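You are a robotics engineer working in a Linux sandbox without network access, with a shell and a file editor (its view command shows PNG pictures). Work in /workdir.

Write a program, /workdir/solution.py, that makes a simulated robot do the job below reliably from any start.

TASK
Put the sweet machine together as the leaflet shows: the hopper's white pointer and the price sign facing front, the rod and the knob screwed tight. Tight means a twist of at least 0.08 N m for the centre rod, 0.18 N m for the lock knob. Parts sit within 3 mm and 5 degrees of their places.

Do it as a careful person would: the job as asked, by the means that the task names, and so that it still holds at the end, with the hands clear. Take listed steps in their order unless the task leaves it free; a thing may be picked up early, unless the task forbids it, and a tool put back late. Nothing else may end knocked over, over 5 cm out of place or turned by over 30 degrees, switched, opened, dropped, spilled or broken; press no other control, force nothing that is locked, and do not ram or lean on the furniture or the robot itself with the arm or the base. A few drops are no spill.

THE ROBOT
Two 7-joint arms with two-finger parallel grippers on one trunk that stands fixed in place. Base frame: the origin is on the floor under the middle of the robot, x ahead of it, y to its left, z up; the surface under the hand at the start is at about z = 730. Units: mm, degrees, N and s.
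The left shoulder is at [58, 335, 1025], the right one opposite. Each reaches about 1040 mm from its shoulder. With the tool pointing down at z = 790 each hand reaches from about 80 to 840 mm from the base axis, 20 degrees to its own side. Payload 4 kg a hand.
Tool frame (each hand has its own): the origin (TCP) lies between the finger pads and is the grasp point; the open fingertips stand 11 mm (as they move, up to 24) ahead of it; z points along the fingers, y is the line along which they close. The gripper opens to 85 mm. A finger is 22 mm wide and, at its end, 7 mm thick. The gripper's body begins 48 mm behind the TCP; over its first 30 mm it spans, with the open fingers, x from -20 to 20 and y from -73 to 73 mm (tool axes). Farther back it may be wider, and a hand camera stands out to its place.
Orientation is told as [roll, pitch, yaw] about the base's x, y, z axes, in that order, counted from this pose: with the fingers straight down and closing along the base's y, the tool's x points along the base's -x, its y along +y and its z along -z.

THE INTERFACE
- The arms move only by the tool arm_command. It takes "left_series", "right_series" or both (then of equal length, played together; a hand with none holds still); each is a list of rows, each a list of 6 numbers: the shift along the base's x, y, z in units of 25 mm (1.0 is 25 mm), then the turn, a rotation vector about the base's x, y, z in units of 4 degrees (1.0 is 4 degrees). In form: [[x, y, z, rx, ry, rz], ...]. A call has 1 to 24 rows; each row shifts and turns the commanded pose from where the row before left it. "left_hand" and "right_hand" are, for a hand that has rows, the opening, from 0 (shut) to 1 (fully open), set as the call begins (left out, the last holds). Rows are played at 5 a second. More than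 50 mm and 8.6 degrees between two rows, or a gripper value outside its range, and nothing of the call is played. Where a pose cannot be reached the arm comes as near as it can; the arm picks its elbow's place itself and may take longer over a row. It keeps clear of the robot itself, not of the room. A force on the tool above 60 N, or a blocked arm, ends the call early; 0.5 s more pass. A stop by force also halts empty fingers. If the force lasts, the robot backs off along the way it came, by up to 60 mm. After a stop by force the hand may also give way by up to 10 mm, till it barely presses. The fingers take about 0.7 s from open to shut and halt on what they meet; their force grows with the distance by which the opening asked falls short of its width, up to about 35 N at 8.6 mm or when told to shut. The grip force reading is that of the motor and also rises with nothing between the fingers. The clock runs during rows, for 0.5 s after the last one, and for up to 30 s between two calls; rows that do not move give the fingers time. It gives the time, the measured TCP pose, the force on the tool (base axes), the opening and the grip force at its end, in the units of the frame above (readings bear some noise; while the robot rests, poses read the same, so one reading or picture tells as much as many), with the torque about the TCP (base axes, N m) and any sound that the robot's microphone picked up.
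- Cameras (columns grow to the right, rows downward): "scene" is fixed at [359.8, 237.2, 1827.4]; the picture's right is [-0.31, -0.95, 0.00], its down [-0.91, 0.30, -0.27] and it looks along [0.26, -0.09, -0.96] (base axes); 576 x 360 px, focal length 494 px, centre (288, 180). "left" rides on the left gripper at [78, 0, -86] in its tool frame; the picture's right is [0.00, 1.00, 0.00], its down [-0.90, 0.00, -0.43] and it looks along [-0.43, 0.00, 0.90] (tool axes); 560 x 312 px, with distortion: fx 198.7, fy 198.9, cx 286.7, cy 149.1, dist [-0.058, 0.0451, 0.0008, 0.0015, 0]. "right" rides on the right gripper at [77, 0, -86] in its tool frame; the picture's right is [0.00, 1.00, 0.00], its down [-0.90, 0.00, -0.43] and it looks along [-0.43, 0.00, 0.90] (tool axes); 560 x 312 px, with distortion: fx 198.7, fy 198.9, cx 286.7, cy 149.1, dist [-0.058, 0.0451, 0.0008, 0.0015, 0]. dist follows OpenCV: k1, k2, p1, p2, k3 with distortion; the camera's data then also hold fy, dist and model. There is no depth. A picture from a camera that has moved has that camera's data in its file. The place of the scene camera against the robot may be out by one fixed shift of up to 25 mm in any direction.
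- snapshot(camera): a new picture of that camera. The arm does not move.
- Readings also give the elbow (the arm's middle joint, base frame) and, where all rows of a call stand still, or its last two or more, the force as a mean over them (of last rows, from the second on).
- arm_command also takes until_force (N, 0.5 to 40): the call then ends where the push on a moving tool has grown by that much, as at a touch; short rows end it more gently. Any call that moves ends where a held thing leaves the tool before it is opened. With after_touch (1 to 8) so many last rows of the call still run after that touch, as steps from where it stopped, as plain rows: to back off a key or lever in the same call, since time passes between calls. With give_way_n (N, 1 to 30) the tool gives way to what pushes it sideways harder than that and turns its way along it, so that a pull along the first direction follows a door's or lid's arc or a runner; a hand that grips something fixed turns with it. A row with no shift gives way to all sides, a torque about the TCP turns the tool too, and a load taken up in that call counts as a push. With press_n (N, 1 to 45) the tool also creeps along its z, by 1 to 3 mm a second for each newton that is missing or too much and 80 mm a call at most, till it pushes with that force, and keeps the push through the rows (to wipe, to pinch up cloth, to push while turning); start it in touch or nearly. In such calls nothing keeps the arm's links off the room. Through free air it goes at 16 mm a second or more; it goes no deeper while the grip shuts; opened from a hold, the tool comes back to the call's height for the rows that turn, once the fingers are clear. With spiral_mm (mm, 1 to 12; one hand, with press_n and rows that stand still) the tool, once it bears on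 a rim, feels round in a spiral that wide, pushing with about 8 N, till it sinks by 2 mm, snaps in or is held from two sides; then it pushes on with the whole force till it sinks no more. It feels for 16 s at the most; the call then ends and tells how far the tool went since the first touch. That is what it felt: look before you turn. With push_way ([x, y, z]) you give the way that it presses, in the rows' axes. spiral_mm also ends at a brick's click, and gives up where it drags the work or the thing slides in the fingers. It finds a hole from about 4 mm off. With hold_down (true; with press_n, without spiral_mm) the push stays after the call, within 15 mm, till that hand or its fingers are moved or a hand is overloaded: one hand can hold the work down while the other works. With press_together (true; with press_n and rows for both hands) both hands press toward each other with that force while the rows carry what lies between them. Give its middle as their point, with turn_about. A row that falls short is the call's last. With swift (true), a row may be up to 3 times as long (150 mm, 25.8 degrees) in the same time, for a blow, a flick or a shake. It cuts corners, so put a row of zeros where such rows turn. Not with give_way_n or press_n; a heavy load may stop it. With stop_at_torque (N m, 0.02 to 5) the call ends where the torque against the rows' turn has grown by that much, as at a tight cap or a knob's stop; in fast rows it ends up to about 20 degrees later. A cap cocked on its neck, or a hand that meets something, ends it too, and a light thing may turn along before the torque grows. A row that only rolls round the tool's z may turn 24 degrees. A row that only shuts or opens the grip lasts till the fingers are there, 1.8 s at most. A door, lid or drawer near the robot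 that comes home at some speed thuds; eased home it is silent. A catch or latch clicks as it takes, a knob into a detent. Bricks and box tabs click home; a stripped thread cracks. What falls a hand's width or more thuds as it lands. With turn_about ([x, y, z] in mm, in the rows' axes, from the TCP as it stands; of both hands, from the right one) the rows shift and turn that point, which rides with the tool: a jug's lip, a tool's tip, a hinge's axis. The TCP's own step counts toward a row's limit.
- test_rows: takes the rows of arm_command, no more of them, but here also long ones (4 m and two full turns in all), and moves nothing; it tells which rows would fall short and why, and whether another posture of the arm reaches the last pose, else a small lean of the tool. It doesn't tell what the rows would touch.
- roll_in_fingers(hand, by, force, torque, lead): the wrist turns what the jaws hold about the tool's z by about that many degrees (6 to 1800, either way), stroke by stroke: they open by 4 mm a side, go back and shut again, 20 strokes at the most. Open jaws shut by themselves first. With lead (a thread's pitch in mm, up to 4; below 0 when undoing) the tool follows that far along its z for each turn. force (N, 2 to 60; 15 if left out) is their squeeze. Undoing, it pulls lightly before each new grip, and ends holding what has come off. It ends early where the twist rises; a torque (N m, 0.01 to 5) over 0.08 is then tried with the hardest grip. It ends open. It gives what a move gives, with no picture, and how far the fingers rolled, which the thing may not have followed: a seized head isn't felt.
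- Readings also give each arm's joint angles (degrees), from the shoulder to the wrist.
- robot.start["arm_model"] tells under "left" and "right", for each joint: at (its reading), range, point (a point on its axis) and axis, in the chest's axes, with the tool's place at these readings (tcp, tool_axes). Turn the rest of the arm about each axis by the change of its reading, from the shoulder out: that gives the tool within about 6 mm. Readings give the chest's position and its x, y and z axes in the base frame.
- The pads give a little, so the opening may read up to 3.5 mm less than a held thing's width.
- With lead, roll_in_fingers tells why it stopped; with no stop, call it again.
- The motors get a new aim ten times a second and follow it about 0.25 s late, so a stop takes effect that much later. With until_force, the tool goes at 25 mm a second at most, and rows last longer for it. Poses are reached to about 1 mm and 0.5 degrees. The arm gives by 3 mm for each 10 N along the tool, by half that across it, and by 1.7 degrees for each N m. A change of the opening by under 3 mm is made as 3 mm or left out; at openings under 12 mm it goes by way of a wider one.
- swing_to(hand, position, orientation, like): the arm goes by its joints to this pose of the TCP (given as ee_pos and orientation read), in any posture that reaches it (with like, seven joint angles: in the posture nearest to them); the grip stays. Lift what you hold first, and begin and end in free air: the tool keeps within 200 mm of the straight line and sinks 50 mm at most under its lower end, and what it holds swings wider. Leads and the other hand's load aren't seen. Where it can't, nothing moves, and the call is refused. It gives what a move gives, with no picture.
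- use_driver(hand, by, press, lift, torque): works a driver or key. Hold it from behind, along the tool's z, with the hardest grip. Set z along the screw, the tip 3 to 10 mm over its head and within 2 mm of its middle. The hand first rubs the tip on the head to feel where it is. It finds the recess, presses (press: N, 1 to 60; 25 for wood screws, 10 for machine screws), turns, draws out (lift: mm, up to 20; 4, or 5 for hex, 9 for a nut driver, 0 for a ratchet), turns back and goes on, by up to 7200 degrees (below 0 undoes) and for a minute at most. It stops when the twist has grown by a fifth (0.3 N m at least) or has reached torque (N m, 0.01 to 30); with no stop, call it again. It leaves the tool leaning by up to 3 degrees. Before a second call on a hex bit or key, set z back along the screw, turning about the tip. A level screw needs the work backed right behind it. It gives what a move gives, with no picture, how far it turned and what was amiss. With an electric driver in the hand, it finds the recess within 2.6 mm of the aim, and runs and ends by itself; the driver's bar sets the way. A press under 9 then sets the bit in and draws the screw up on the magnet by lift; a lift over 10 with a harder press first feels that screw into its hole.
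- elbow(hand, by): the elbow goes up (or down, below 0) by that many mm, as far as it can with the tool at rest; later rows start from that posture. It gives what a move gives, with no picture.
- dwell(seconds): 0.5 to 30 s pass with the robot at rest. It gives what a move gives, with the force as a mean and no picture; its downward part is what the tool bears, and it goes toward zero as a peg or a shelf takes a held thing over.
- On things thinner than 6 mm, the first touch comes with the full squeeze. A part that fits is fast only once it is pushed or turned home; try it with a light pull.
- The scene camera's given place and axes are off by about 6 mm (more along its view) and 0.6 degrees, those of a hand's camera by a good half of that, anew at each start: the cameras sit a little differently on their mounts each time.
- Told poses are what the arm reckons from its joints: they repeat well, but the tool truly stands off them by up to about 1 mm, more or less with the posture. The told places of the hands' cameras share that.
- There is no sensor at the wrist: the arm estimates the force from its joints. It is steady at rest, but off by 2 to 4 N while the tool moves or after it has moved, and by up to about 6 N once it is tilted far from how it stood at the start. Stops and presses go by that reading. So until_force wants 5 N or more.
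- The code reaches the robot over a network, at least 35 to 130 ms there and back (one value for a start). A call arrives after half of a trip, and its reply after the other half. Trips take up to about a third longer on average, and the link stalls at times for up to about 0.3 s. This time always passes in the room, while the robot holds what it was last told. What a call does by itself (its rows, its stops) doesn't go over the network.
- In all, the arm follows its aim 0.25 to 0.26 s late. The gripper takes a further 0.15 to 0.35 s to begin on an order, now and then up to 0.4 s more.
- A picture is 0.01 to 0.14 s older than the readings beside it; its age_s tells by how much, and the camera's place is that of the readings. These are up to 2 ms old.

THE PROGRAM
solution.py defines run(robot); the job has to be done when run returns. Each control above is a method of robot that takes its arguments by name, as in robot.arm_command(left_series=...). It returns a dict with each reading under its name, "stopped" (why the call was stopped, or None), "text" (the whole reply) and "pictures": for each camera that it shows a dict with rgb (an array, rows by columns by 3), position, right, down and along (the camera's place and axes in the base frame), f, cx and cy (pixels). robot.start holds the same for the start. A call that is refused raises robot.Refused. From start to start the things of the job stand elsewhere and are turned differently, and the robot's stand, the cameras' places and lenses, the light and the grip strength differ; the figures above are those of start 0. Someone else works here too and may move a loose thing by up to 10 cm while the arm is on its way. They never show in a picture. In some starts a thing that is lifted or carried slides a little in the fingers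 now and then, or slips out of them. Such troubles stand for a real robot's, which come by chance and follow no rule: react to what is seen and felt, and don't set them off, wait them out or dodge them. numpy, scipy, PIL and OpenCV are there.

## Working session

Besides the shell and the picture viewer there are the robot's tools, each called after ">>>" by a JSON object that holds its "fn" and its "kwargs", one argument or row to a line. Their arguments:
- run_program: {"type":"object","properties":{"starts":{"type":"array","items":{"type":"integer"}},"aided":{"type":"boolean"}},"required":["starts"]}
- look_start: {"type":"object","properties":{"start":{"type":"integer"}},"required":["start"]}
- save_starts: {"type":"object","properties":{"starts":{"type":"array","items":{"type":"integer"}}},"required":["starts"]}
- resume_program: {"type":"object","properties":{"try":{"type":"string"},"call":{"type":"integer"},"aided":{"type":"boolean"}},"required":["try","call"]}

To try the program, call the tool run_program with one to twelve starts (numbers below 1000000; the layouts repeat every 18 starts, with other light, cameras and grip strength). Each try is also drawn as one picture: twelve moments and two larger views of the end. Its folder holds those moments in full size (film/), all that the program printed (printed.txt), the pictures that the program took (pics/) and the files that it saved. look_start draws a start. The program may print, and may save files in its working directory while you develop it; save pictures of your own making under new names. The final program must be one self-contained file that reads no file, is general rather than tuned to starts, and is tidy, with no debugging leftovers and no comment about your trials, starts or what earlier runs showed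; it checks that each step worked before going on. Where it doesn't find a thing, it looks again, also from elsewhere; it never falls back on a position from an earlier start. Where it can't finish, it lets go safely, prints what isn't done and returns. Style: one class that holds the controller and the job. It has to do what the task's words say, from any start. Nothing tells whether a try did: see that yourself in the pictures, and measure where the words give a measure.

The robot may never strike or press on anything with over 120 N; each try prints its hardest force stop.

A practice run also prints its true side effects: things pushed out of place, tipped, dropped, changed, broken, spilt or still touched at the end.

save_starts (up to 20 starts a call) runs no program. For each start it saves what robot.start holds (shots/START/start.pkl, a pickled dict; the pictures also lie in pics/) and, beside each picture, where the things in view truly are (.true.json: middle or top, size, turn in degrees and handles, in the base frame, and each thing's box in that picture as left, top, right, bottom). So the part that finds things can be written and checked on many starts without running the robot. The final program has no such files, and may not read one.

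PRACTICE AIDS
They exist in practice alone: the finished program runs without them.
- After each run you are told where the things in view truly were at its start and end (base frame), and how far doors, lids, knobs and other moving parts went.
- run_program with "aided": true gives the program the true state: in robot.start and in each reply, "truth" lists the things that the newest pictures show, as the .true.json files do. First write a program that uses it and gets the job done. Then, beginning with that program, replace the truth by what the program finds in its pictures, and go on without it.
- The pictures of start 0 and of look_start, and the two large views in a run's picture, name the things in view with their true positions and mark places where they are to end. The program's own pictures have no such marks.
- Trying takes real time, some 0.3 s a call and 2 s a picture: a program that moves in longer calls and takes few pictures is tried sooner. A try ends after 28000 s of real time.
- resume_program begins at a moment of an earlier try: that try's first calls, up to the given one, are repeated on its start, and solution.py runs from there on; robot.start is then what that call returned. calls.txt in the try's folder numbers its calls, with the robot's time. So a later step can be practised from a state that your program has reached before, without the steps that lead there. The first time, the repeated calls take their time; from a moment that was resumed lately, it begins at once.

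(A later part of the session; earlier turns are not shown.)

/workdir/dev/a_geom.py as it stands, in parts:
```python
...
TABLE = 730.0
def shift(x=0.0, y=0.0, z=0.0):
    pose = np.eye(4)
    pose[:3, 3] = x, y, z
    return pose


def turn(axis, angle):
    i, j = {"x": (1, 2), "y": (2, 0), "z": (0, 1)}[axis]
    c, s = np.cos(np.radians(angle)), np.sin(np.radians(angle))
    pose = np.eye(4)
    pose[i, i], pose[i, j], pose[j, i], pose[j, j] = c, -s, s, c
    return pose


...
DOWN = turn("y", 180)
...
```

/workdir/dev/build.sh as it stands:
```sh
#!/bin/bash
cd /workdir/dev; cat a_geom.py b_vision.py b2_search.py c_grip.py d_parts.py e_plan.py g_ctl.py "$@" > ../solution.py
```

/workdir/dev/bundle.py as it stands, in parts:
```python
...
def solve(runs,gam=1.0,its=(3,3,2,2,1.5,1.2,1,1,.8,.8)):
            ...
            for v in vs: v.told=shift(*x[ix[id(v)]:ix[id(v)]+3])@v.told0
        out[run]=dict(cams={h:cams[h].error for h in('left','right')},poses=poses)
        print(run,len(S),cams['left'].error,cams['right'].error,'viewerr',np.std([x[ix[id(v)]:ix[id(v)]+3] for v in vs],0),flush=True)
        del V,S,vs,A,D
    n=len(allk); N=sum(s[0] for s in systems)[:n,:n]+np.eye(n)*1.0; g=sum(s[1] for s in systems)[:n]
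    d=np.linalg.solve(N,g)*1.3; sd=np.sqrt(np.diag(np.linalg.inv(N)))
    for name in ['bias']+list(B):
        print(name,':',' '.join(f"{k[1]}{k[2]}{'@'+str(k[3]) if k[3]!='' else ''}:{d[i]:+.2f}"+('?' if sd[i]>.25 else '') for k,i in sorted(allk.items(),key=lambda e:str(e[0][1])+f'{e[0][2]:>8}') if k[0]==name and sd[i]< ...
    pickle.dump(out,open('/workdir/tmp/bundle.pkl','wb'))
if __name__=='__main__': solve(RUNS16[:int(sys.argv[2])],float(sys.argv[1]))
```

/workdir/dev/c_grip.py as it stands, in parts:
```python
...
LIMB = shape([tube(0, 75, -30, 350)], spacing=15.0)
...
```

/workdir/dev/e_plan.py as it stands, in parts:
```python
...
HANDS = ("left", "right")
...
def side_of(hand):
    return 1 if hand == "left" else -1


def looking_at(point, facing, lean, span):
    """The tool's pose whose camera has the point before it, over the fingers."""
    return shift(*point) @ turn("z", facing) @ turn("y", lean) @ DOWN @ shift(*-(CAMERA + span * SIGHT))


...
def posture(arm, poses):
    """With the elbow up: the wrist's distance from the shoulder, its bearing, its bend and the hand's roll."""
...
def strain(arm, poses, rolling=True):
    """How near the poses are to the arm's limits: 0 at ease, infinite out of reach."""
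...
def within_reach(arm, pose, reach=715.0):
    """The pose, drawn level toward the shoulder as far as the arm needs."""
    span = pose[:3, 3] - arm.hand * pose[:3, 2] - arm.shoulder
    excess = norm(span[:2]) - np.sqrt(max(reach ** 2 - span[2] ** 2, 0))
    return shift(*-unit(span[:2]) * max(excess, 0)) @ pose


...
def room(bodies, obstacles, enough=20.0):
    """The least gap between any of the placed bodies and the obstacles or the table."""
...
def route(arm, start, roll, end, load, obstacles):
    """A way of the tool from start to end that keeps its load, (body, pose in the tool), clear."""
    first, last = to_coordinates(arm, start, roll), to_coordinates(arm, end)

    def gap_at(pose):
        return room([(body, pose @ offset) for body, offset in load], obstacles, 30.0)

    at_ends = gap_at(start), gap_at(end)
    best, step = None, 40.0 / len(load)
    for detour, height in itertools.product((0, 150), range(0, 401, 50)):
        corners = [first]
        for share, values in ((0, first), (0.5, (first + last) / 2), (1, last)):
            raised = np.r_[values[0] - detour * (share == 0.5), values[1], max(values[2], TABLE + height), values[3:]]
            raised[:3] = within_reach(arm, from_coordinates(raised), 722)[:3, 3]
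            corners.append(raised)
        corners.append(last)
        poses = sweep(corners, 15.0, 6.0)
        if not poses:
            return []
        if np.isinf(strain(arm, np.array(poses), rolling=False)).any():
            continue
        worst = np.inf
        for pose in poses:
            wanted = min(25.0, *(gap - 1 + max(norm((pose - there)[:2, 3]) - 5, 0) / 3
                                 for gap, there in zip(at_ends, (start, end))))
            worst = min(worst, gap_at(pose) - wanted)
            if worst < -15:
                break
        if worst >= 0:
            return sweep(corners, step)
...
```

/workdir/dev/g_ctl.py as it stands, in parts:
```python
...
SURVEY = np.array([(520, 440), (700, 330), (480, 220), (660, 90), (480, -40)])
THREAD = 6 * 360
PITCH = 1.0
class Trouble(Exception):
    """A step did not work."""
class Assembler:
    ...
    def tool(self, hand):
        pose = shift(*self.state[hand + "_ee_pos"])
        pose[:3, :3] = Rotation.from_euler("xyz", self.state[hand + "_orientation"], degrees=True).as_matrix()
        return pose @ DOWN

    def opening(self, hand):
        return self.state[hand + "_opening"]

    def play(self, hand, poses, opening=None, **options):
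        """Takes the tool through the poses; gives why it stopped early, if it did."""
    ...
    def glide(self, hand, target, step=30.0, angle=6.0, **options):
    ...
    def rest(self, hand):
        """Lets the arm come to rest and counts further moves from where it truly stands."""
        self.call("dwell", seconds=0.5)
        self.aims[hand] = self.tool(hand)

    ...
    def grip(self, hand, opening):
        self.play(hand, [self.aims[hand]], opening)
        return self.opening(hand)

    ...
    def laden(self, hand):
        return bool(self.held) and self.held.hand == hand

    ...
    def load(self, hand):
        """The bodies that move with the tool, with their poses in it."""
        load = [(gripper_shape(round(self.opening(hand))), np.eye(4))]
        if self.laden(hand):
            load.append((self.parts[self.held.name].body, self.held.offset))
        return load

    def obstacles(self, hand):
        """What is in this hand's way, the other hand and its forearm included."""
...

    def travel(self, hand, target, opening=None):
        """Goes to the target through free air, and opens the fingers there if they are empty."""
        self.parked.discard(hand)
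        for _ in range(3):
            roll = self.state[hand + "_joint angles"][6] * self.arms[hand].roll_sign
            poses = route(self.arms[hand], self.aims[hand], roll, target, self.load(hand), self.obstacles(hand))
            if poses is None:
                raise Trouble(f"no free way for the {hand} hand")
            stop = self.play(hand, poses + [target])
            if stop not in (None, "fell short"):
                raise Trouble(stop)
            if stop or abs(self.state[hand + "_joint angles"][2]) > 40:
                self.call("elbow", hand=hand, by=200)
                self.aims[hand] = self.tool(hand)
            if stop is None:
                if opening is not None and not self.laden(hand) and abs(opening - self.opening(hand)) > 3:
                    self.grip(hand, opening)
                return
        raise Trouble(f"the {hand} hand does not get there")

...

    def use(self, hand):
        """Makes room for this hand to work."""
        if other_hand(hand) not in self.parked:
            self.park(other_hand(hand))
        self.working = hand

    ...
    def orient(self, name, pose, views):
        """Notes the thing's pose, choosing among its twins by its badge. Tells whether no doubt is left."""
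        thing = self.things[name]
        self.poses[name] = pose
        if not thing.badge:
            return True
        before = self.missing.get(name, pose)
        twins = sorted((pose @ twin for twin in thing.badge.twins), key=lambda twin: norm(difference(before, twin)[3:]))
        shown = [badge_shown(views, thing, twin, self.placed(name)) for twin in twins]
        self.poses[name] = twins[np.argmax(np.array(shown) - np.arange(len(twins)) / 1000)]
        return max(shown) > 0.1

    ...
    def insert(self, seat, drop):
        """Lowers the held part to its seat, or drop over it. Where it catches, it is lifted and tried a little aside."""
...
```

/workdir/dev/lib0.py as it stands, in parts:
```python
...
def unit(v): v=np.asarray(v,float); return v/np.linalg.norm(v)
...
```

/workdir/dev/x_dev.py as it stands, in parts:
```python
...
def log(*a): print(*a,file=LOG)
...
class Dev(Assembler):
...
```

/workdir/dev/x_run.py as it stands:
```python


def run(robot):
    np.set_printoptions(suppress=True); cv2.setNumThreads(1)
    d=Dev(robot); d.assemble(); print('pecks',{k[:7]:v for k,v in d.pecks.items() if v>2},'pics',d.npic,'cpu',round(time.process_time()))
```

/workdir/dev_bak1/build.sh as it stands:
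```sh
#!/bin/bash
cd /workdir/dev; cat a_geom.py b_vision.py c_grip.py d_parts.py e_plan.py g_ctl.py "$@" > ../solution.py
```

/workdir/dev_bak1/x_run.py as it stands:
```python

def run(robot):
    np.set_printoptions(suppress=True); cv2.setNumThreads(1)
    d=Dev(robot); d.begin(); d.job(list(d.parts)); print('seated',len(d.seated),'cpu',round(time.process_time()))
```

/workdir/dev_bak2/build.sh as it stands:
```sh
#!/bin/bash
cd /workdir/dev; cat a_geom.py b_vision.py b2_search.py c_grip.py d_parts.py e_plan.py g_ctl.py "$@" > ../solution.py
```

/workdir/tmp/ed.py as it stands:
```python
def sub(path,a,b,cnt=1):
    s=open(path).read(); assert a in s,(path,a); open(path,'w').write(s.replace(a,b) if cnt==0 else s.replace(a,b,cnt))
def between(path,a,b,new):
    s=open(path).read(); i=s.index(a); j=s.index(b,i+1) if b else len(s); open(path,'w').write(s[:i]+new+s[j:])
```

```bash
cd /workdir; cp -r dev dev_bak3; cat > tmp/e30.py <<'E'
import sys; sys.path.insert(0,'/workdir/tmp')
from ed import *
g='/workdir/dev/g_ctl.py'; p='/workdir/dev/e_plan.py'
sub(g,'''        self.poses[name] = twins[np.argmax(np.array(shown) - np.arange(len(twins)) / 1000)]
''','''        self.poses[name] = twins[np.argmax(shown) if max(shown) > max(shown[0], 0) + 0.04 else 0]
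''')
sub(p,'''    best, step = None, 40.0 / len(load)
''','''    best, step, stretched = None, 40.0 / len(load), np.isinf(strain(arm, start, rolling=False))
''')
sub(p,'''        if np.isinf(strain(arm, np.array(poses), rolling=False)).any():
            continue
''','''        beyond = np.isinf(strain(arm, np.array(poses), rolling=False))
        if beyond[beyond.argmin() * stretched:].any():
            continue
''')
between(g,'    def travel(self','    def use(self','''    def wound_up(self, hand):
        """Whether the arm has left its usual posture, in which the elbow is up and the wrist bent down."""
        _, shoulder, swivel, _, forearm, wrist, _ = self.state[hand + "_joint angles"]
        return shoulder < -20 or abs(swivel) > 95 or abs(forearm) > 135 or wrist < -25

    def unwind(self, hand):
        """Lifts the tool high over the table and swings the arm back into its usual posture."""
        for inward in (0, 60, 60):
            here = self.aims[hand]
            way = unit(parking(hand)[:2, 3] - here[:2, 3]) * inward
            if here[2, 3] < TABLE + 340:
                raised = within_reach(self.arms[hand], shift(*way, TABLE + 380 - here[2, 3]) @ here, 690)
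                self.glide(hand, raised, step=10, until_force=15)
        places = [shift(x, y * side_of(hand), TABLE + z) @ parking(hand)[:, :] for x, y, z in SWING_PLACES]
        for pose in places if self.aims[hand][2, 3] > TABLE + 200 else ():
            angles = Rotation.from_matrix((pose @ DOWN)[:3, :3]).as_euler("xyz", degrees=True)
            with contextlib.suppress(Trouble):
                self.call("swing_to", hand=hand, position=pose[:3, 3].tolist(), orientation=angles.tolist(),
                          like=USUAL_POSTURE)
                break
        self.rest(hand)

    def travel(self, hand, target, opening=None):
        """Goes to the target through free air, and opens the fingers there if they are empty."""
        self.parked.discard(hand)
        for attempt in range(3):
            if attempt == 2 or self.wound_up(hand):
                self.unwind(hand)
            roll = self.state[hand + "_joint angles"][6] * self.arms[hand].roll_sign
            poses = route(self.arms[hand], self.aims[hand], roll, target, self.load(hand), self.obstacles(hand))
            if poses is None:
                raise Trouble(f"no free way for the {hand} hand")
            stop = self.play(hand, poses + [target])
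            if stop not in (None, "fell short"):
                raise Trouble(stop)
            if stop or abs(self.state[hand + "_joint angles"][2]) > 40:
                self.call("elbow", hand=hand, by=200)
                self.aims[hand] = self.tool(hand)
            if stop is None:
                if opening is not None and not self.laden(hand) and abs(opening - self.opening(hand)) > 3:
                    self.grip(hand, opening)
                return
        raise Trouble(f"the {hand} hand does not get there")

    def park(self, hand):
        self.travel(hand, parking(hand), 85)
        self.parked.add(hand)

''')
sub(g,'''        places = [shift(x, y * side_of(hand), TABLE + z) @ parking(hand)[:, :] for x, y, z in SWING_PLACES]
''','''        places = [shift(x, y * side_of(hand), 70) @ parking(hand) for x, y in ((0, 0), (80, -200), (0, -350), (130, 0))]
''')
sub(g,'THREAD = 6','USUAL_POSTURE = [-27, 15, 0, 90, 0, 75, 0]\nTHREAD = 6')
sub(p,'''def looking_at(''','''def parking(hand):
    return shift(420, side_of(hand) * 520, TABLE + 330) @ turn("z", 180 + side_of(hand) * 27) @ DOWN


def looking_at(''')
E
python3 tmp/e30.py; cat > dev/x_wind.py <<'E'


class Winder(Dev):
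    def unwind(s,hand):
        q0=[int(x) for x in s.state[hand+'_joint angles']]; p0=s.state[hand+'_ee_pos']; log('UNWIND',hand)
        Dev.unwind(s,hand); print('  unwind',hand[0],np.int32(p0),q0,'->',np.int32(s.state[hand+'_ee_pos']),[int(x) for x in s.state[hand+'_joint angles']])
    def call(s,control,**a):
        try: return Dev.call(s,control,**a)
        except Trouble as t: log('REFUSED',t); raise
def run(robot):
    np.set_printoptions(suppress=True); cv2.setNumThreads(1)
    s=Winder(robot); rng=np.random.default_rng(int(os.getcwd().split('start')[-1])); bad=0
    s.poses['leaflet']=shift(950,0,TABLE)@turn('z',-90)
    for h in HANDS: s.park(h)
    for k in range(40):
        h=HANDS[k%2]; s.use(h)
        for _ in range(2000):
            tilt=rng.uniform(60,120); az=rng.uniform(0,360)
            t=shift(rng.uniform(350,700),rng.uniform(-300,300),TABLE+rng.uniform(270,330))@turn('z',az)@turn('x',tilt)@turn('z',rng.uniform(0,360))@DOWN
            if strain(s.arms[h],t)<4 and room([(b,t@o) for b,o in s.load(h)]+[(LIMB,t@shift(z=-470))],s.obstacles(h),200)>=200: break
        for what,tt in (('out',t),('back',shift(550,rng.uniform(-100,100),TABLE+300)@turn('z',180+rng.uniform(-90,90))@DOWN)):
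            try: s.travel(h,tt)
            except Trouble as e: print(k,what,e,[int(x) for x in s.state[h+'_joint angles']]); bad+=1
    print('bad',bad)
E
dev/build.sh x_dev.py x_wind.py; python3 -c "import solution"; rm -f log.txt
```

```text
(no output)
```

>>> {"fn": "run_program", "kwargs": {
  "starts": [0,1],
  "aided": true
}}

```text
start 0: the program ran to its end; ended at 771 s after 204 calls; force stops 0; side effects: none; picture: runs/022_start0/film.png
truly, at the start (base frame, mm): sweet machine base middle [665.0, 99.0, 805.0], turned -173.0 degrees; coin box middle [800.0, -325.0, 770.0], turned 51.0 degrees; catch dish middle [462.0, -103.0, 737.0], turned 47.0 degrees; chute plate middle [505.0, -3.0, 739.0], turned 178.0 degrees; coin plate middle [541.0, -70.0, 739.0], turned -162.0 degrees; price sign middle [611.0, -301.0, 768.0], turned -112.0 degrees; hopper middle [788.0, 460.0, 750.0], turned 103.0 degrees; dosing wheel middle [874.0, -175.0, 741.0], turned -170.0 degrees; stirrer middle [486.0, 104.0, 738.0], turned 128.0 degrees; large ring middle [589.0, 474.0, 738.0], turned -148.0 degrees; globe middle [710.0, 311.0, 777.0], turned 10.0 degrees; small ring middle [549.0, 319.0, 737.0], turned -121.0 degrees; domed lid middle [659.0, -102.0, 743.0], turned -94.0 degrees; centre rod middle [660.0, -321.0, 789.0], turned -112.0 degrees; lock knob middle [571.0, -26.0, 740.0], turned -78.0 degrees; parts block middle [593.0, -293.0, 743.0], turned -112.0 degrees
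truly, at the end (base frame, mm): sweet machine base middle [665.0, 99.0, 805.0], turned -173.0 degrees; coin box middle [800.0, -325.0, 770.0], turned 51.0 degrees; catch dish middle [462.0, -103.0, 737.0], turned 47.0 degrees; chute plate middle [505.0, -3.0, 739.0], turned 178.0 degrees; coin plate middle [541.0, -70.0, 739.0], turned -162.0 degrees; price sign middle [611.0, -301.0, 768.0], turned -112.0 degrees; hopper middle [788.0, 460.0, 750.0], turned 103.0 degrees; dosing wheel middle [874.0, -175.0, 741.0], turned -170.0 degrees; stirrer middle [486.0, 104.0, 738.0], turned 128.0 degrees; large ring middle [589.0, 474.0, 738.0], turned -148.0 degrees; globe middle [710.0, 311.0, 777.0], turned 10.0 degrees; small ring middle [549.0, 319.0, 737.0], turned -121.0 degrees; domed lid middle [659.0, -102.0, 743.0], turned -94.0 degrees; centre rod middle [660.0, -321.0, 789.0], turned -112.0 degrees; lock knob middle [571.0, -26.0, 740.0], turned -78.0 degrees; leaflet middle [925.0, 103.0, 863.0], turned -83.0 degrees
  unwind r [ 549   -9 1053] [25, 18, 0, 130, -157, 42, -71] -> [ 420 -519 1130] [-26, 12, 2, 76, 0, 90, 1]
  unwind l [ 495   70 1042] [-15, 14, -34, 137, -142, 36, -133] -> [ 420  520 1129] [-29, 12, -2, 76, 0, 90, 0]
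  unwind l [ 594  199 1033] [-100, -59, -115, 132, -35, -47, 0] -> [ 419  519 1130] [-29, 12, -1, 76, 0, 90, 0]
  unwind l [ 647  217 1045] [-107, -71, -106, 128, -22, -51, 90] -> [ 420  520 1130] [-27, 12, 0, 76, 0, 90, 1]
20 out no free way for the left hand [-27, 13, 1, 88, 0, 78, 1]
  unwind r [ 596  -78 1029] [-128, -40, -157, 133, -22, -74, 7] -> [ 419 -520 1129] [-28, 12, 0, 76, 0, 90, 1]
  unwind l [ 428  -72 1130] [-59, -40, -86, 132, 21, -39, 173] -> [ 419  520 1130] [-29, 12, -1, 76, 0, 90, 0]
  unwind l [ 468 -148 1053] [74, 38, 17, 127, 152, 72, 84] -> [ 419  520 1129] [-25, 12, 3, 76, 0, 91, 2]
  unwind r [ 509  161 1054] [48, 26, 5, 117, -166, 37, 40] -> [ 420 -520 1129] [-25, 12, 3, 76, -1, 90, 2]
  unwind r [ 479 -142 1058] [-102, -8, -149, 129, 89, 41, -30] -> [ 419 -520 1129] [-28, 12, 0, 76, 0, 90, 1]
  unwind l [ 682  183 1043] [15, 28, 18, 122, -142, 53, 114] -> [ 420  519 1129] [-26, 12, 2, 76, 0, 90, 1]
bad 1

start 1: the program ran to its end; ended at 588 s after 160 calls; force stops 0; side effects: none; picture: runs/022_start1/film.png
truly, at the start (base frame, mm): sweet machine base middle [564.0, -105.0, 805.0], turned -91.0 degrees; coin box middle [432.0, -198.0, 770.0], turned -102.0 degrees; catch dish middle [356.0, -153.0, 737.0], turned 78.0 degrees; chute plate middle [343.0, -233.0, 739.0], turned 5.0 degrees; coin plate middle [403.0, -507.0, 739.0], turned 78.0 degrees; price sign middle [538.0, -448.0, 768.0], turned -107.0 degrees; hopper middle [654.0, 263.0, 750.0], turned 0.0 degrees; dosing wheel middle [448.0, -309.0, 741.0], turned -117.0 degrees; stirrer middle [408.0, -19.0, 738.0], turned -69.0 degrees; large ring middle [403.0, 296.0, 738.0], turned 179.0 degrees; globe middle [565.0, 98.0, 777.0], turned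 -139.0 degrees; small ring middle [406.0, 116.0, 737.0], turned 94.0 degrees; domed lid middle [595.0, -282.0, 743.0], turned -101.0 degrees; centre rod middle [589.0, -464.0, 789.0], turned -107.0 degrees; lock knob middle [422.0, -111.0, 740.0], turned -73.0 degrees; parts block middle [519.0, -442.0, 743.0], turned -107.0 degrees
truly, at the end (base frame, mm): sweet machine base middle [564.0, -105.0, 805.0], turned -91.0 degrees; coin box middle [432.0, -198.0, 770.0], turned -102.0 degrees; catch dish middle [356.0, -153.0, 737.0], turned 78.0 degrees; chute plate middle [343.0, -233.0, 739.0], turned 5.0 degrees; coin plate middle [403.0, -507.0, 739.0], turned 78.0 degrees; price sign middle [538.0, -448.0, 768.0], turned -107.0 degrees; hopper middle [654.0, 263.0, 750.0], turned 0.0 degrees; dosing wheel middle [448.0, -309.0, 741.0], turned -117.0 degrees; stirrer middle [408.0, -19.0, 738.0], turned -69.0 degrees; large ring middle [403.0, 296.0, 738.0], turned 179.0 degrees; globe middle [565.0, 98.0, 777.0], turned -139.0 degrees; small ring middle [406.0, 116.0, 737.0], turned 94.0 degrees; domed lid middle [595.0, -282.0, 743.0], turned -101.0 degrees; centre rod middle [589.0, -464.0, 789.0], turned -107.0 degrees; lock knob middle [422.0, -111.0, 740.0], turned -73.0 degrees; red tape gun middle [511.0, 619.0, 759.0], turned 10.0 degrees
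  unwind r [ 572   35 1050] [64, 38, 18, 125, 146, 68, -18] -> [ 419 -520 1129] [-26, 12, 2, 76, 0, 90, 1]
14 out no free way for the left hand [3, 15, 41, 89, -10, 79, 12]
  unwind l [ 474 -166 1007] [28, 45, -15, 124, -156, 74, -107] -> [ 420  519 1129] [-25, 12, 3, 76, 0, 90, 1]
bad 1
```

```bash
cd /workdir; ls runs/021_*/noplan*.pkl | tr '\n' ' '; cat tmp/p3.py; cat tmp/p.py | head -40; for r in 10000 13010; do grep -E "INJECT|NOPLAN|DECIDE|CAND|FAILED" runs/021_start$r/log.txt | awk '/INJECT/{f=1} f' | cut -c1-190 | head -40; done
```

```text
runs/021_start10000/noplan1.pkl runs/021_start10000/noplan10.pkl runs/021_start10000/noplan11.pkl runs/021_start10000/noplan12.pkl runs/021_start10000/noplan13.pkl runs/021_start10000/noplan14.pkl runs/021_start10000/noplan2.pkl runs/021_start10000/noplan3.pkl runs/021_start10000/noplan4.pkl runs/021_start10000/noplan5.pkl runs/021_start10000/noplan6.pkl runs/021_start10000/noplan7.pkl runs/021_start10000/noplan8.pkl runs/021_start10000/noplan9.pkl runs/021_start13010/noplan1.pkl runs/021_start13010/noplan10.pkl runs/021_start13010/noplan11.pkl runs/021_start13010/noplan12.pkl runs/021_start13010/noplan13.pkl runs/021_start13010/noplan14.pkl runs/021_start13010/noplan2.pkl runs/021_start13010/noplan3.pkl runs/021_start13010/noplan4.pkl runs/021_start13010/noplan5.pkl runs/021_start13010/noplan6.pkl runs/021_start13010/noplan7.pkl runs/021_start13010/noplan8.pkl runs/021_start13010/noplan9.pkl import sys; sys.path.insert(0,'tmp'); args=sys.argv[1:]; sys.argv=sys.argv[:1]
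from p import *
rng=np.random.default_rng(int(args[0])); names=args[2].split(',') if len(args)>2 else list(P)
for n in P:
  if not any(k in n for k in names): continue
  p=P[n]
  for k,rest in enumerate(p.rests+p.tumbles):
    res=[]; worst=0
    for trial in range(int(args[1])):
        a=setup(rng.integers(18))
        for m in P:
            if m==n: break
            del a.poses[m]; a.seated[m]=P[m].seat
        for _ in range(50):
            pose=shift(*(apply(a.poses[n],p.body.middle)[:2]+rng.normal(0,40,2)))@turn('z',rng.uniform(0,360))@rest
            if room([(p.body,pose)],a.placed(n)+[],20)>-0.1 and min(clearance(p.body,pose,b,q) for b,q in a.placed(n))>1: break
        a.poses[n]=pose
        out,dt=chain(a,n); worst=max(worst,dt)
        res.append(''.join({'take':'t','HO>':'H','down':'d','IN':'.','NOPLAN':'X'}[[k for k in('take','HO>','down','IN','NOPLAN') if o.startswith(k)][0]] for o in out))
    print(n,k,round(np.degrees(np.arccos(rest[2,2]))),' '.join(res),f'{worst:.0f}s',flush=True)
import sys,json,time; sys.path.insert(0,'dev'); import tools; tools.full(); from tools import *
P,B=bodies_all(); TH=fixtures()|P
def setup(s):
    T=start_truth(f'x_start{s}'); st=pickle.load(open(f'shots/{s}/start.pkl','rb'))
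    a=Assembler.__new__(Assembler); a.parts,a.things=P,TH; a.seated={}; a.held=None; a.missing={}
    a.arms={h:make_arm(st['arm_model'][h],st['chest position']) for h in HANDS}
    a.poses={n:tpose(T,n,B) for n in B}
    a.table=cv2.convexHull(np.float32(np.vstack([apply(pose, body.corners)[:, :2] for body, pose in a.placed("leaflet")])))
    return a
def chain(a,n,verbose=False):
    p=P[n]; out=[]; held=None; pose=a.poses[n]; t0=time.time()
    f=lambda h,x:(round(np.degrees(np.arccos(min(1,-x[2,2])))),*[int(v) for v in np.array(posture(a.arms[h],x))[[0,2,3]]])
    for k in range(12):
        r=plan(a.arms,p,pose,a.poses['base']@p.seat,a.free_spots(n,pose[:2,3]),a.placed(n),held)
        if r is None: out.append('NOPLAN'); break
        if r.grasp:
            if held: pose=r.meeting; out.append(f'HO>{r.hand[0]}{r.legs}'+(str(np.int32(pose[:3,3]))+str(f(r.hand,pose@r.grasp.pose))+str(f(held.hand,pose@held.grasp.pose)) if verbose else ''))
            else: out.append(f'take{r.hand[0]}{r.legs}'+(str(f(r.hand,pose@r.approach)) if verbose else ''))
            held=Record(hand=r.hand,grasp=r.grasp)
        elif r.final: out.append('IN'+(str(f(held.hand,r.target@held.grasp.pose)) if verbose else '')); break
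        else: pose=r.target; held=None; out.append('down'+(str(np.int32(pose[:2,3])) if verbose else ''))
    return out,time.time()-t0
if __name__=='__main__':
  for s in (eval(sys.argv[1]) if len(sys.argv)>1 else range(18)):
    a=setup(s); line=f'start {s}'
    for n,p in P.items():
        out,dt=chain(a,n)
        if len(out)>2 or out[-1]!='IN' or dt>3: line+=f' | {n} {" ".join(out)} {dt:.0f}s'
        del a.poses[n]; a.seated[n]=p.seat
    print(line,flush=True)
INJECT catch dish 45 89
  CAND catch dish [(0.46, [668, -25, 746], 152), (0.46, [668, -25, 746], 152), (0.45, [668, -25, 746], 152), (0.44, [668, -25, 746], 152)]
  CAND catch dish [(0.41, [669, -25, 746], 154), (0.41, [669, -25, 746], 154), (0.41, [669, -25, 746], 154), (0.41, [669, -26, 746], 155)]
DECIDE catch dish True err [0.2, -1.0, -0.1] dyaw 0 tilt 154/28
NOPLAN catch dish 1
  CAND catch dish [(0.36, [667, -25, 747], 151), (0.36, [667, -25, 747], 151), (0.36, [667, -25, 747], 151), (0.35, [669, -26, 747], 154)]
  CAND catch dish [(0.35, [668, -25, 747], 155), (0.34, [667, -25, 746], 151), (0.33, [668, -25, 745], 28), (0.33, [668, -25, 745], 28)]
DECIDE catch dish False 
  CAND catch dish [(0.28, [669, -25, 746], 154), (0.18, [668, -24, 737], 0), (0.18, [663, -25, 737], 0), (0.17, [666, -24, 737], 180)]
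  CAND catch dish [(0.48, [669, -25, 747], 154), (0.41, [670, -25, 737], 0), (0.19, [668, -23, 737], 180), (0.18, [678, -14, 737], 180)]
DECIDE catch dish True err [0.7, -0.4, 0.0] dyaw -0 tilt 154/28
NOPLAN catch dish 2
  CAND catch dish [(0.43, [669, -24, 746], 151), (0.43, [669, -24, 746], 151), (0.42, [669, -24, 746], 151), (0.39, [668, -24, 746], 28)]
  CAND catch dish [(0.4, [670, -25, 737], 0), (0.38, [669, -25, 747], 154), (0.19, [669, -24, 736], 180), (0.18, [679, -16, 736], 180)]
DECIDE catch dish True err [1.1, -0.4, -9.9] dyaw -0 tilt 0/28
NOPLAN catch dish 3
  CAND catch dish [(0.42, [669, -24, 746], 151), (0.42, [669, -25, 746], 152), (0.42, [669, -24, 746], 151), (0.39, [668, -25, 745], 28)]
  CAND catch dish [(0.52, [669, -25, 747], 154), (0.51, [669, -25, 747], 154), (0.49, [669, -25, 747], 154), (0.49, [669, -25, 747], 154)]
DECIDE catch dish True err [0.6, -0.6, 0.9] dyaw -0 tilt 154/28
NOPLAN catch dish 4
  CAND catch dish [(0.4, [670, -25, 747], 154), (0.4, [669, -25, 746], 152), (0.39, [668, -25, 745], 29), (0.32, [669, -24, 746], 151)]
  CAND catch dish [(0.5, [669, -25, 747], 154), (0.34, [670, -26, 737], 0), (0.34, [670, -25, 736], 180), (0.2, [660, -24, 736], 180)]
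DECIDE catch dish True err [0.6, -0.7, 0.8] dyaw -0 tilt 154/28
NOPLAN catch dish 5
INJECT coin box 44 84
  CAND coin box [(0.83, [851, -239, 746], 90), (0.55, [892, -232, 746], 89), (0.52, [851, -239, 746], 90), (0.46, [886, -248, 746], 90)]
DECIDE coin box True err [0.2, -1.3, 0.6] dyaw -0 tilt 90/90
  CAND coin box [(0.58, [777, 53, 759], 89), (0.52, [774, 53, 765], 90), (0.41, [779, 11, 760], 88), (0.25, [779, -30, 766], 102)]
  CAND coin box [(0.76, [777, 53, 761], 90), (0.33, [772, 36, 782], 3), (0.33, [772, 12, 758], 89), (0.25, [769, 12, 759], 90)]
DECIDE coin box True err [0.0, -0.3, -0.6] dyaw -0 tilt 90/90
NOPLAN coin box 6
  CAND coin box [(0.63, [776, 53, 761], 90), (0.26, [682, -23, 758], 90), (0.24, [693, -24, 758], 90), (0.22, [689, -34, 758], 90)]
DECIDE coin box True err [-0.0, -0.3, -0.4] dyaw 0 tilt 90/90
NOPLAN coin box 7
  CAND coin box [(0.51, [776, 53, 761], 90), (0.24, [682, -23, 759], 90), (0.24, [693, -25, 759], 90), (0.2, [770, -101, 770], 0)]
DECIDE coin box True err [-0.6, -0.5, -0.2] dyaw 0 tilt 90/90
NOPLAN coin box 8
INJECT chute plate 94 90
  CAND chute plate [(0.59, [567, -106, 738], 40), (0.43, [580, -107, 747], 174), (0.39, [565, -105, 743], 90), (0.35, [579, -115, 747], 174)]
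DECIDE chute plate True err [0.0, -0.2, -0.8] dyaw -1 tilt 40/38
INJECT centre rod 91 79
  CAND globe [(0.45, [645, 81, 777], 1), (0.34, [644, 81, 779], 7), (0.31, [639, 80, 781], 8), (0.3, [651, 82, 784], 9)]
  CAND globe [(0.49, [645, 81, 777], 0), (0.31, [644, 81, 781], 6), (0.3, [645, 81, 781], 6), (0.27, [639, 78, 777], 0)]
DECIDE globe True err [-0.3, -0.4, 0.6] dyaw -0 tilt 0/0
  CAND centre rod [(0.57, [591, 104, 736], 91), (0.48, [587, 73, 737], 90), (0.47, [586, 73, 737], 90), (0.46, [587, 73, 737], 90)]
DECIDE centre rod True err [-0.3, -1.0, -0.1] dyaw 0 tilt 91/90
NOPLAN centre rod 7
  CAND centre rod [(0.55, [591, 105, 736], 91), (0.51, [592, 104, 737], 90), (0.37, [588, 72, 737], 90), (0.35, [594, 121, 737], 90)]
  CAND centre rod [(0.57, [592, 105, 736], 91), (0.39, [590, 105, 737], 90), (0.27, [586, 105, 737], 90), (0.23, [586, 127, 737], 90)]
DECIDE centre rod True err [0.4, -0.8, -0.2] dyaw -0 tilt 91/90
NOPLAN centre rod 8
  CAND centre rod [(0.52, [592, 104, 737], 90), (0.44, [591, 104, 736], 91), (0.38, [594, 119, 737], 90), (0.35, [588, 72, 737], 90)]
DECIDE centre rod True err [0.3, -1.2, 0.4] dyaw -0 tilt 90/90
NOPLAN centre rod 9
  CAND centre rod [(0.43, [593, 104, 737], 90), (0.39, [592, 105, 737], 90), (0.35, [588, 72, 737], 90), (0.27, [588, 85, 737], 90)]
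  CAND centre rod [(0.65, [592, 105, 736], 89), (0.57, [593, 105, 736], 89), (0.57, [592, 105, 735], 89), (0.48, [587, 73, 736], 89)]
DECIDE centre rod True err [0.7, -0.5, -0.9] dyaw 0 tilt 89/90
NOPLAN centre rod 10
  CAND centre rod [(0.55, [592, 104, 736], 89), (0.4, [592, 104, 737], 90), (0.35, [588, 72, 737], 90), (0.33, [593, 113, 737], 90)]
DECIDE centre rod True err [0.1, -1.1, -0.9] dyaw 0 tilt 89/90
NOPLAN centre rod 11
INJECT lock knob 46 83
  CAND lock knob [(0.2, [747, 256, 742], 86), (0.19, [754, 112, 744], 90), (0.18, [603, 135, 744], 90), (0.17, [744, 249, 741], 88)]
  CAND lock knob [(0.34, [718, 238, 754], 92), (0.34, [713, 237, 753], 90), (0.32, [705, 239, 758], 93), (0.32, [713, 238, 752], 87)]
  CAND lock knob [(0.25, [767, 115, 744], 90), (0.22, [802, 113, 739], 0), (0.22, [789, 117, 744], 90), (0.2, [787, 120, 744], 90)]
  CAND lock knob [(0.19, [602, 119, 739], 0), (0.18, [600, 125, 744], 90), (0.18, [598, 120, 741], 90), (0.17, [598, 110, 744], 90)]
DECIDE lock knob False 
  CAND lock knob [(0.32, [769, 114, 744], 90), (0.31, [771, 117, 744], 90), (0.23, [1029, 135, 744], 90), (0.19, [639, -701, 744], 90)]
DECIDE lock knob False 
  CAND lock knob [(0.27, [615, -713, 744], 90), (0.2, [181, 445, 739], 0), (0.17, [636, -708, 744], 90), (0.17, [176, -156, 744], 90)]
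  CAND lock knob [(0.1, [657, -717, 744], 90), (0.1, [612, -728, 744], 90), (0.09, [663, -712, 739], 0), (0.08, [611, -733, 744], 90)]
  CAND lock knob [(0.09, [142, 474, 739], 0), (0.07, [232, 417, 744], 90), (0.06, [142, 474, 744], 90), (0.06, [147, 463, 744], 90)]
  CAND lock knob [(0.08, [172, -109, 744], 90), (0.07, [172, -149, 744], 90), (0.07, [178, -159, 739], 0), (0.06, [174, -109, 744], 90)]
DECIDE lock knob False 
  CAND lock knob [(0.34, [791, 119, 744], 90), (0.32, [786, 117, 744], 90), (0.31, [770, 113, 744], 90), (0.28, [772, 115, 744], 90)]
  CAND lock knob [(0.29, [767, 110, 744], 90), (0.27, [783, 115, 744], 90), (0.24, [782, 112, 744], 90), (0.24, [806, 114, 739], 0)]
DECIDE lock knob True err [508.6, 305.7, 734.5] dyaw 0 tilt 90/0
NOPLAN lock knob 12
  CAND lock knob [(0.35, [780, 115, 744], 90), (0.33, [781, 113, 744], 90), (0.28, [793, 118, 744], 90), (0.27, [769, 110, 744], 90)]
  CAND lock knob [(0.29, [769, 111, 744], 90), (0.27, [770, 110, 744], 90), (0.25, [770, 110, 763], 87), (0.23, [793, 118, 744], 90)]
```

```bash
cd /workdir; dev/build.sh x_dev.py x_run.py; python3 -c "import solution"; rm -f log.txt; df -h . | tail -1; du -sh runs; nproc; free -g | head -2
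cat > tmp/end.py <<'E'
"""end check from the logs' last truth: usage end.py RUN..."""
import sys,glob,re
for r in sys.argv[1:]:
  for d in sorted(glob.glob(f'/workdir/runs/{r}*')):
    L=open(d+'/log.txt').read().split('\n'); last={}
    for l in L:
        m=re.match(r'CHECK (.*?) (True|False) TRUE off (.*)',l)
        if m: last[m[1]]=m[2][0]+m[3].replace(' ','')
    print(d[14:],len(last),' '.join(f'{k[:7]}:{v}' for k,v in last.items() if v[0]=='F' or max(abs(x) for x in eval(v[1:v.index("]")+1]))>2.2 or not v.endswith(('tilt0','tilt1','tilt2'))))
E
```

```text
/dev/vda        252G  2.3G   79G   3% /
866M	runs
2
               total        used        free      shared  buff/cache   available
Mem:               3           0           3           0           0           3
```

>>> {"fn": "run_program", "kwargs": {
  "starts": [20,21,22,23,24,25],
  "aided": true
}}

```text
start 20: the program ran to its end; ended at 1893 s after 1082 calls; force stops 0; side effects: none; picture: runs/023_start20/film.png
truly, at the start (base frame, mm): sweet machine base middle [572.0, 54.0, 805.0], turned -178.0 degrees; coin box middle [413.0, -96.0, 770.0], turned -150.0 degrees; catch dish middle [331.0, -134.0, 737.0], turned 87.0 degrees; chute plate middle [535.0, -425.0, 739.0], turned 68.0 degrees; coin plate middle [375.0, -355.0, 738.0], turned -175.0 degrees; price sign middle [454.0, -298.0, 768.0], turned -97.0 degrees; hopper middle [605.0, 401.0, 750.0], turned 31.0 degrees; dosing wheel middle [614.0, -330.0, 741.0], turned -132.0 degrees; stirrer middle [368.0, 104.0, 738.0], turned -97.0 degrees; large ring middle [419.0, 366.0, 738.0], turned -173.0 degrees; globe middle [578.0, 227.0, 777.0], turned -78.0 degrees; small ring middle [430.0, 234.0, 737.0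], turned -115.0 degrees; domed lid middle [614.0, -159.0, 743.0], turned 55.0 degrees; centre rod middle [507.0, -304.0, 789.0], turned -97.0 degrees; lock knob middle [439.0, 101.0, 740.0], turned 84.0 degrees; parts block middle [434.0, -295.0, 743.0], turned -97.0 degrees
truly, at the end (base frame, mm): sweet machine base middle [572.0, 54.0, 805.0], turned -179.0 degrees; coin box middle [603.0, 4.0, 782.0], turned -178.0 degrees; catch dish middle [601.0, 105.0, 749.0], turned -62.0 degrees; chute plate middle [601.0, 82.0, 761.0], turned -179.0 degrees; coin plate middle [601.0, 77.0, 801.0], turned 1.0 degrees; price sign middle [514.0, 78.0, 769.0], turned -179.0 degrees; hopper middle [603.0, 37.0, 839.0], turned -179.0 degrees; dosing wheel middle [603.0, 30.0, 842.0], turned -58.0 degrees; stirrer middle [603.0, 29.0, 861.0], turned -89.0 degrees; large ring middle [603.0, 30.0, 839.0], turned -143.0 degrees; globe middle [602.0, 29.0, 894.0], turned 163.0 degrees; small ring middle [603.0, 30.0, 937.0], turned 5.0 degrees; domed lid middle [602.0, 30.0, 951.0], turned -60.0 degrees; centre rod middle [603.0, 30.0, 923.0], turned -6.0 degrees; lock knob middle [603.0, 30.0, 975.0], turned -176.0 degrees; clothes peg middle [450.0, -680.0, 728.0], turned -70.0 degrees
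The sweet machine is together.
pecks {'coin pl': 5, 'domed l': 14} pics 152 cpu 108

start 21: the program ran to its end; ended at 2291 s after 1337 calls; force stops 0; side effects: none; picture: runs/023_start21/film.png
truly, at the start (base frame, mm): sweet machine base middle [703.0, -71.0, 805.0], turned -94.0 degrees; coin box middle [652.0, -246.0, 770.0], turned 20.0 degrees; catch dish middle [512.0, 37.0, 737.0], turned -11.0 degrees; chute plate middle [532.0, -231.0, 739.0], turned 168.0 degrees; coin plate middle [549.0, -449.0, 739.0], turned 141.0 degrees; price sign middle [678.0, -357.0, 768.0], turned -92.0 degrees; hopper middle [712.0, 421.0, 750.0], turned 105.0 degrees; dosing wheel middle [945.0, -298.0, 741.0], turned 12.0 degrees; stirrer middle [636.0, 81.0, 738.0], turned 1.0 degrees; large ring middle [566.0, 427.0, 738.0], turned -8.0 degrees; globe middle [758.0, 167.0, 777.0], turned -89.0 degrees; small ring middle [571.0, 261.0, 737.0], turned 145.0 degrees; domed lid middle [755.0, -239.0, 743.0], turned -91.0 degrees; centre rod middle [731.0, -359.0, 789.0], turned -92.0 degrees; lock knob middle [562.0, -148.0, 740.0], turned 12.0 degrees; parts block middle [658.0, -356.0, 743.0], turned -92.0 degrees
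truly, at the end (base frame, mm): sweet machine base middle [703.0, -71.0, 805.0], turned -94.0 degrees; catch dish middle [654.0, -38.0, 749.0], turned -59.0 degrees; chute plate middle [678.0, -40.0, 761.0], turned -94.0 degrees; coin plate middle [682.0, -40.0, 801.0], turned -94.0 degrees; price sign middle [674.0, -127.0, 769.0], turned -95.0 degrees; hopper middle [722.0, -42.0, 839.0], turned -94.0 degrees; dosing wheel middle [731.0, -43.0, 842.0], turned 27.0 degrees; stirrer middle [730.0, -42.0, 861.0], turned -6.0 degrees; large ring middle [728.0, -42.0, 839.0], turned -118.0 degrees; globe middle [729.0, -43.0, 894.0], turned -132.0 degrees; small ring middle [729.0, -42.0, 937.0], turned 139.0 degrees; domed lid middle [729.0, -43.0, 951.0], turned -141.0 degrees; centre rod middle [730.0, -43.0, 923.0], turned -113.0 degrees; lock knob middle [730.0, -43.0, 975.0], turned 168.0 degrees; parts block middle [658.0, -356.0, 743.0], turned -93.0 degrees; red tape gun middle [661.0, 669.0, 759.0], turned 10.0 degrees
coin plate: the fingers miss it; trying again
coin plate: the fingers miss it; trying again
  found coin plate 549 -449 739 err [0.4, -0.4, -0.7] dyaw -0 tilt 126/126
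large ring: it is not where it was; trying again
  found large ring 609 461 738 err [1.2, -1.0, -0.4] dyaw 0 tilt 0/0
The sweet machine is together.
pecks {'coin bo': 4, 'coin pl': 6, 'hopper': 4, 'stirrer': 3, 'globe': 4, 'domed l': 3} pics 179 cpu 118

start 22: the program ran to its end; ended at 113 s after 69 calls; force stops 0; side effects: none; picture: runs/023_start22/film.png
truly, at the start (base frame, mm): sweet machine base middle [603.0, -96.0, 805.0], turned -94.0 degrees; coin box middle [438.0, -276.0, 770.0], turned -114.0 degrees; catch dish middle [526.0, -305.0, 737.0], turned -84.0 degrees; chute plate middle [460.0, -442.0, 743.0], turned 66.0 degrees; coin plate middle [444.0, -145.0, 739.0], turned -96.0 degrees; price sign middle [592.0, -426.0, 768.0], turned -56.0 degrees; hopper middle [609.0, 364.0, 750.0], turned 178.0 degrees; dosing wheel middle [789.0, -487.0, 741.0], turned 100.0 degrees; stirrer middle [437.0, 30.0, 738.0], turned -90.0 degrees; large ring middle [480.0, 317.0, 738.0], turned 92.0 degrees; globe middle [734.0, 138.0, 777.0], turned 75.0 degrees; small ring middle [448.0, 137.0, 737.0], turned -10.0 degrees; domed lid middle [639.0, -272.0, 743.0], turned -98.0 degrees; centre rod middle [636.0, -396.0, 789.0], turned -56.0 degrees; lock knob middle [421.0, -40.0, 740.0], turned 65.0 degrees; parts block middle [575.0, -437.0, 743.0], turned -56.0 degrees
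truly, at the end (base frame, mm): sweet machine base middle [571.0, -10.0, 805.0], turned -91.0 degrees; coin box middle [438.0, -276.0, 770.0], turned -114.0 degrees; catch dish middle [526.0, -305.0, 737.0], turned -84.0 degrees; chute plate middle [460.0, -442.0, 743.0], turned 66.0 degrees; coin plate middle [444.0, -145.0, 739.0], turned -96.0 degrees; price sign middle [592.0, -426.0, 768.0], turned -56.0 degrees; hopper middle [609.0, 364.0, 750.0], turned 178.0 degrees; dosing wheel middle [789.0, -487.0, 741.0], turned 100.0 degrees; stirrer middle [437.0, 30.0, 738.0], turned -90.0 degrees; large ring middle [480.0, 317.0, 738.0], turned 92.0 degrees; globe middle [734.0, 138.0, 777.0], turned 75.0 degrees; small ring middle [448.0, 137.0, 737.0], turned -10.0 degrees; domed lid middle [639.0, -272.0, 743.0], turned -98.0 degrees; centre rod middle [636.0, -396.0, 789.0], turned -56.0 degrees; lock knob middle [421.0, -40.0, 740.0], turned 65.0 degrees; red tape gun middle [561.0, 619.0, 759.0], turned 10.0 degrees
Stopped: the base is not found. Not mounted: catch dish, coin box, chute plate, price sign, coin plate, hopper, dosing wheel, stirrer, large ring, centre rod, globe, small ring, domed lid, lock knob
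pecks {} pics 20 cpu 7

start 23: the program ran to its end; ended at 1326 s after 818 calls; force stops 0; side effects: none; picture: runs/023_start23/film.png
truly, at the start (base frame, mm): sweet machine base middle [692.0, 57.0, 805.0], turned -91.0 degrees; coin box middle [591.0, -378.0, 770.0], turned -179.0 degrees; catch dish middle [510.0, -207.0, 737.0], turned -117.0 degrees; chute plate middle [510.0, -92.0, 739.0], turned -36.0 degrees; coin plate middle [700.0, -403.0, 739.0], turned 59.0 degrees; price sign middle [551.0, -302.0, 768.0], turned -90.0 degrees; hopper middle [735.0, 463.0, 750.0], turned 27.0 degrees; dosing wheel middle [838.0, -300.0, 741.0], turned 93.0 degrees; stirrer middle [494.0, 134.0, 738.0], turned 10.0 degrees; large ring middle [557.0, 488.0, 738.0], turned -80.0 degrees; globe middle [708.0, 267.0, 777.0], turned -78.0 degrees; small ring middle [550.0, 320.0, 737.0], turned 2.0 degrees; domed lid middle [701.0, -140.0, 743.0], turned 95.0 degrees; centre rod middle [604.0, -302.0, 789.0], turned -90.0 degrees; lock knob middle [573.0, -3.0, 740.0], turned 141.0 degrees
truly, at the end (base frame, mm): sweet machine base middle [682.0, 63.0, 805.0], turned -87.0 degrees; coin box middle [732.0, 96.0, 782.0], turned -87.0 degrees; catch dish middle [630.0, 91.0, 749.0], turned -99.0 degrees; chute plate middle [653.0, 92.0, 761.0], turned -87.0 degrees; coin plate middle [700.0, -403.0, 739.0], turned 59.0 degrees; price sign middle [662.0, 6.0, 769.0], turned -87.0 degrees; hopper middle [735.0, 463.0, 750.0], turned 27.0 degrees; dosing wheel middle [838.0, -300.0, 741.0], turned 93.0 degrees; stirrer middle [494.0, 134.0, 738.0], turned 10.0 degrees; large ring middle [557.0, 488.0, 738.0], turned -80.0 degrees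; globe middle [708.0, 267.0, 777.0], turned -78.0 degrees; small ring middle [550.0, 320.0, 737.0], turned 2.0 degrees; domed lid middle [701.0, -140.0, 743.0], turned 95.0 degrees; centre rod middle [603.0, -301.0, 789.0], turned -89.0 degrees; lock knob middle [573.0, -3.0, 740.0], turned 141.0 degrees; clothes peg middle [550.0, -680.0, 728.0], turned -70.0 degrees
coin box: it does not go in; trying again
  found coin box 570 -398 746 err [-0.0, 1.0, 0.6] dyaw -1 tilt 90/90
price sign: it slipped from the fingers; trying again
  found price sign 662 6 769 
Stopped: the price sign is not found. Not mounted: price sign, coin plate, hopper, dosing wheel, stirrer, large ring, centre rod, globe, small ring, domed lid, lock knob
pecks {'coin bo': 35} pics 149 cpu 105

start 24: the program ran to its end; ended at 2166 s after 1241 calls; force stops 0; side effects: none; picture: runs/023_start24/film.png
truly, at the start (base frame, mm): sweet machine base middle [603.0, -158.0, 805.0], turned -94.0 degrees; coin box middle [452.0, -576.0, 770.0], turned -142.0 degrees; catch dish middle [414.0, -260.0, 737.0], turned -57.0 degrees; chute plate middle [432.0, -380.0, 739.0], turned 32.0 degrees; coin plate middle [764.0, -376.0, 739.0], turned 77.0 degrees; price sign middle [559.0, -458.0, 768.0], turned -89.0 degrees; hopper middle [725.0, 346.0, 750.0], turned -44.0 degrees; dosing wheel middle [750.0, -486.0, 741.0], turned 96.0 degrees; stirrer middle [443.0, -64.0, 738.0], turned 72.0 degrees; large ring middle [539.0, 255.0, 738.0], turned -3.0 degrees; globe middle [595.0, 75.0, 777.0], turned 118.0 degrees; small ring middle [427.0, 113.0, 737.0], turned -144.0 degrees; domed lid middle [656.0, -348.0, 743.0], turned 4.0 degrees; centre rod middle [612.0,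 -457.0, 789.0], turned -89.0 degrees; lock knob middle [449.0, -173.0, 740.0], turned -149.0 degrees; parts block middle [539.0, -458.0, 743.0], turned -89.0 degrees
truly, at the end (base frame, mm): sweet machine base middle [603.0, -159.0, 805.0], turned -95.0 degrees; catch dish middle [555.0, -125.0, 749.0], turned -46.0 degrees; chute plate middle [578.0, -127.0, 761.0], turned -95.0 degrees; coin plate middle [583.0, -127.0, 801.0], turned -95.0 degrees; price sign middle [574.0, -214.0, 769.0], turned -95.0 degrees; hopper middle [624.0, -131.0, 839.0], turned -95.0 degrees; dosing wheel middle [631.0, -131.0, 842.0], turned 146.0 degrees; stirrer middle [631.0, -131.0, 861.0], turned 85.0 degrees; large ring middle [631.0, -131.0, 839.0], turned 66.0 degrees; globe middle [632.0, -132.0, 894.0], turned 68.0 degrees; small ring middle [632.0, -132.0, 937.0], turned 152.0 degrees; domed lid middle [631.0, -131.0, 951.0], turned -92.0 degrees; centre rod middle [630.0, -131.0, 923.0], turned -82.0 degrees; lock knob middle [630.0, -131.0, 975.0], turned 114.0 degrees; parts block middle [538.0, -458.0, 743.0], turned -89.0 degrees; red tape gun middle [561.0, 569.0, 759.0], turned 10.0 degrees
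hopper: it does not go in; trying again
  found hopper 725 346 750 err [-0.0, 0.5, 0.4] dyaw -0 tilt 0/0
The sweet machine is together.
pecks {'coin pl': 3, 'hopper': 30, 'lock kn': 3} pics 166 cpu 121

start 25: the program ran to its end; ended at 1785 s after 961 calls; force stops 0; side effects: none; picture: runs/023_start25/film.png
truly, at the start (base frame, mm): sweet machine base middle [573.0, -150.0, 805.0], turned -96.0 degrees; coin box middle [516.0, -355.0, 770.0], turned -4.0 degrees; catch dish middle [410.0, -291.0, 737.0], turned 176.0 degrees; chute plate middle [388.0, -580.0, 739.0], turned 45.0 degrees; coin plate middle [488.0, -582.0, 739.0], turned -55.0 degrees; price sign middle [499.0, -459.0, 768.0], turned -96.0 degrees; hopper middle [592.0, 295.0, 750.0], turned -127.0 degrees; dosing wheel middle [645.0, -515.0, 741.0], turned 156.0 degrees; stirrer middle [409.0, -22.0, 738.0], turned -130.0 degrees; large ring middle [431.0, 372.0, 738.0], turned -126.0 degrees; globe middle [609.0, 28.0, 777.0], turned -83.0 degrees; small ring middle [430.0, 134.0, 737.0], turned -74.0 degrees; domed lid middle [683.0, -346.0, 743.0], turned -72.0 degrees; centre rod middle [552.0, -465.0, 789.0], turned -96.0 degrees; lock knob middle [364.0, -114.0, 740.0], turned -136.0 degrees; parts block middle [479.0, -457.0, 743.0], turned -96.0 degrees
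truly, at the end (base frame, mm): sweet machine base middle [573.0, -150.0, 805.0], turned -96.0 degrees; catch dish middle [526.0, -114.0, 749.0], turned -40.0 degrees; chute plate middle [550.0, -117.0, 761.0], turned -96.0 degrees; coin plate middle [554.0, -117.0, 801.0], turned -96.0 degrees; price sign middle [543.0, -203.0, 769.0], turned -96.0 degrees; hopper middle [594.0, -122.0, 839.0], turned -96.0 degrees; dosing wheel middle [601.0, -122.0, 842.0], turned 23.0 degrees; stirrer middle [602.0, -122.0, 861.0], turned 84.0 degrees; large ring middle [600.0, -122.0, 839.0], turned 15.0 degrees; globe middle [600.0, -122.0, 894.0], turned -60.0 degrees; small ring middle [600.0, -122.0, 937.0], turned 159.0 degrees; domed lid middle [601.0, -122.0, 951.0], turned -172.0 degrees; centre rod middle [601.0, -123.0, 923.0], turned -68.0 degrees; lock knob middle [601.0, -123.0, 975.0], turned -8.0 degrees; red tape gun middle [511.0, 569.0, 759.0], turned 10.0 degrees; parts block middle [480.0, -457.0, 743.0], turned -96.0 degrees
truly, parts that move: delivery box back top flap turns from 90 (shut) to 0 (open) degrees: 0 at the start, 0 to 0 on the way, 0 at the end
The sweet machine is together.
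pecks {} pics 144 cpu 108
```

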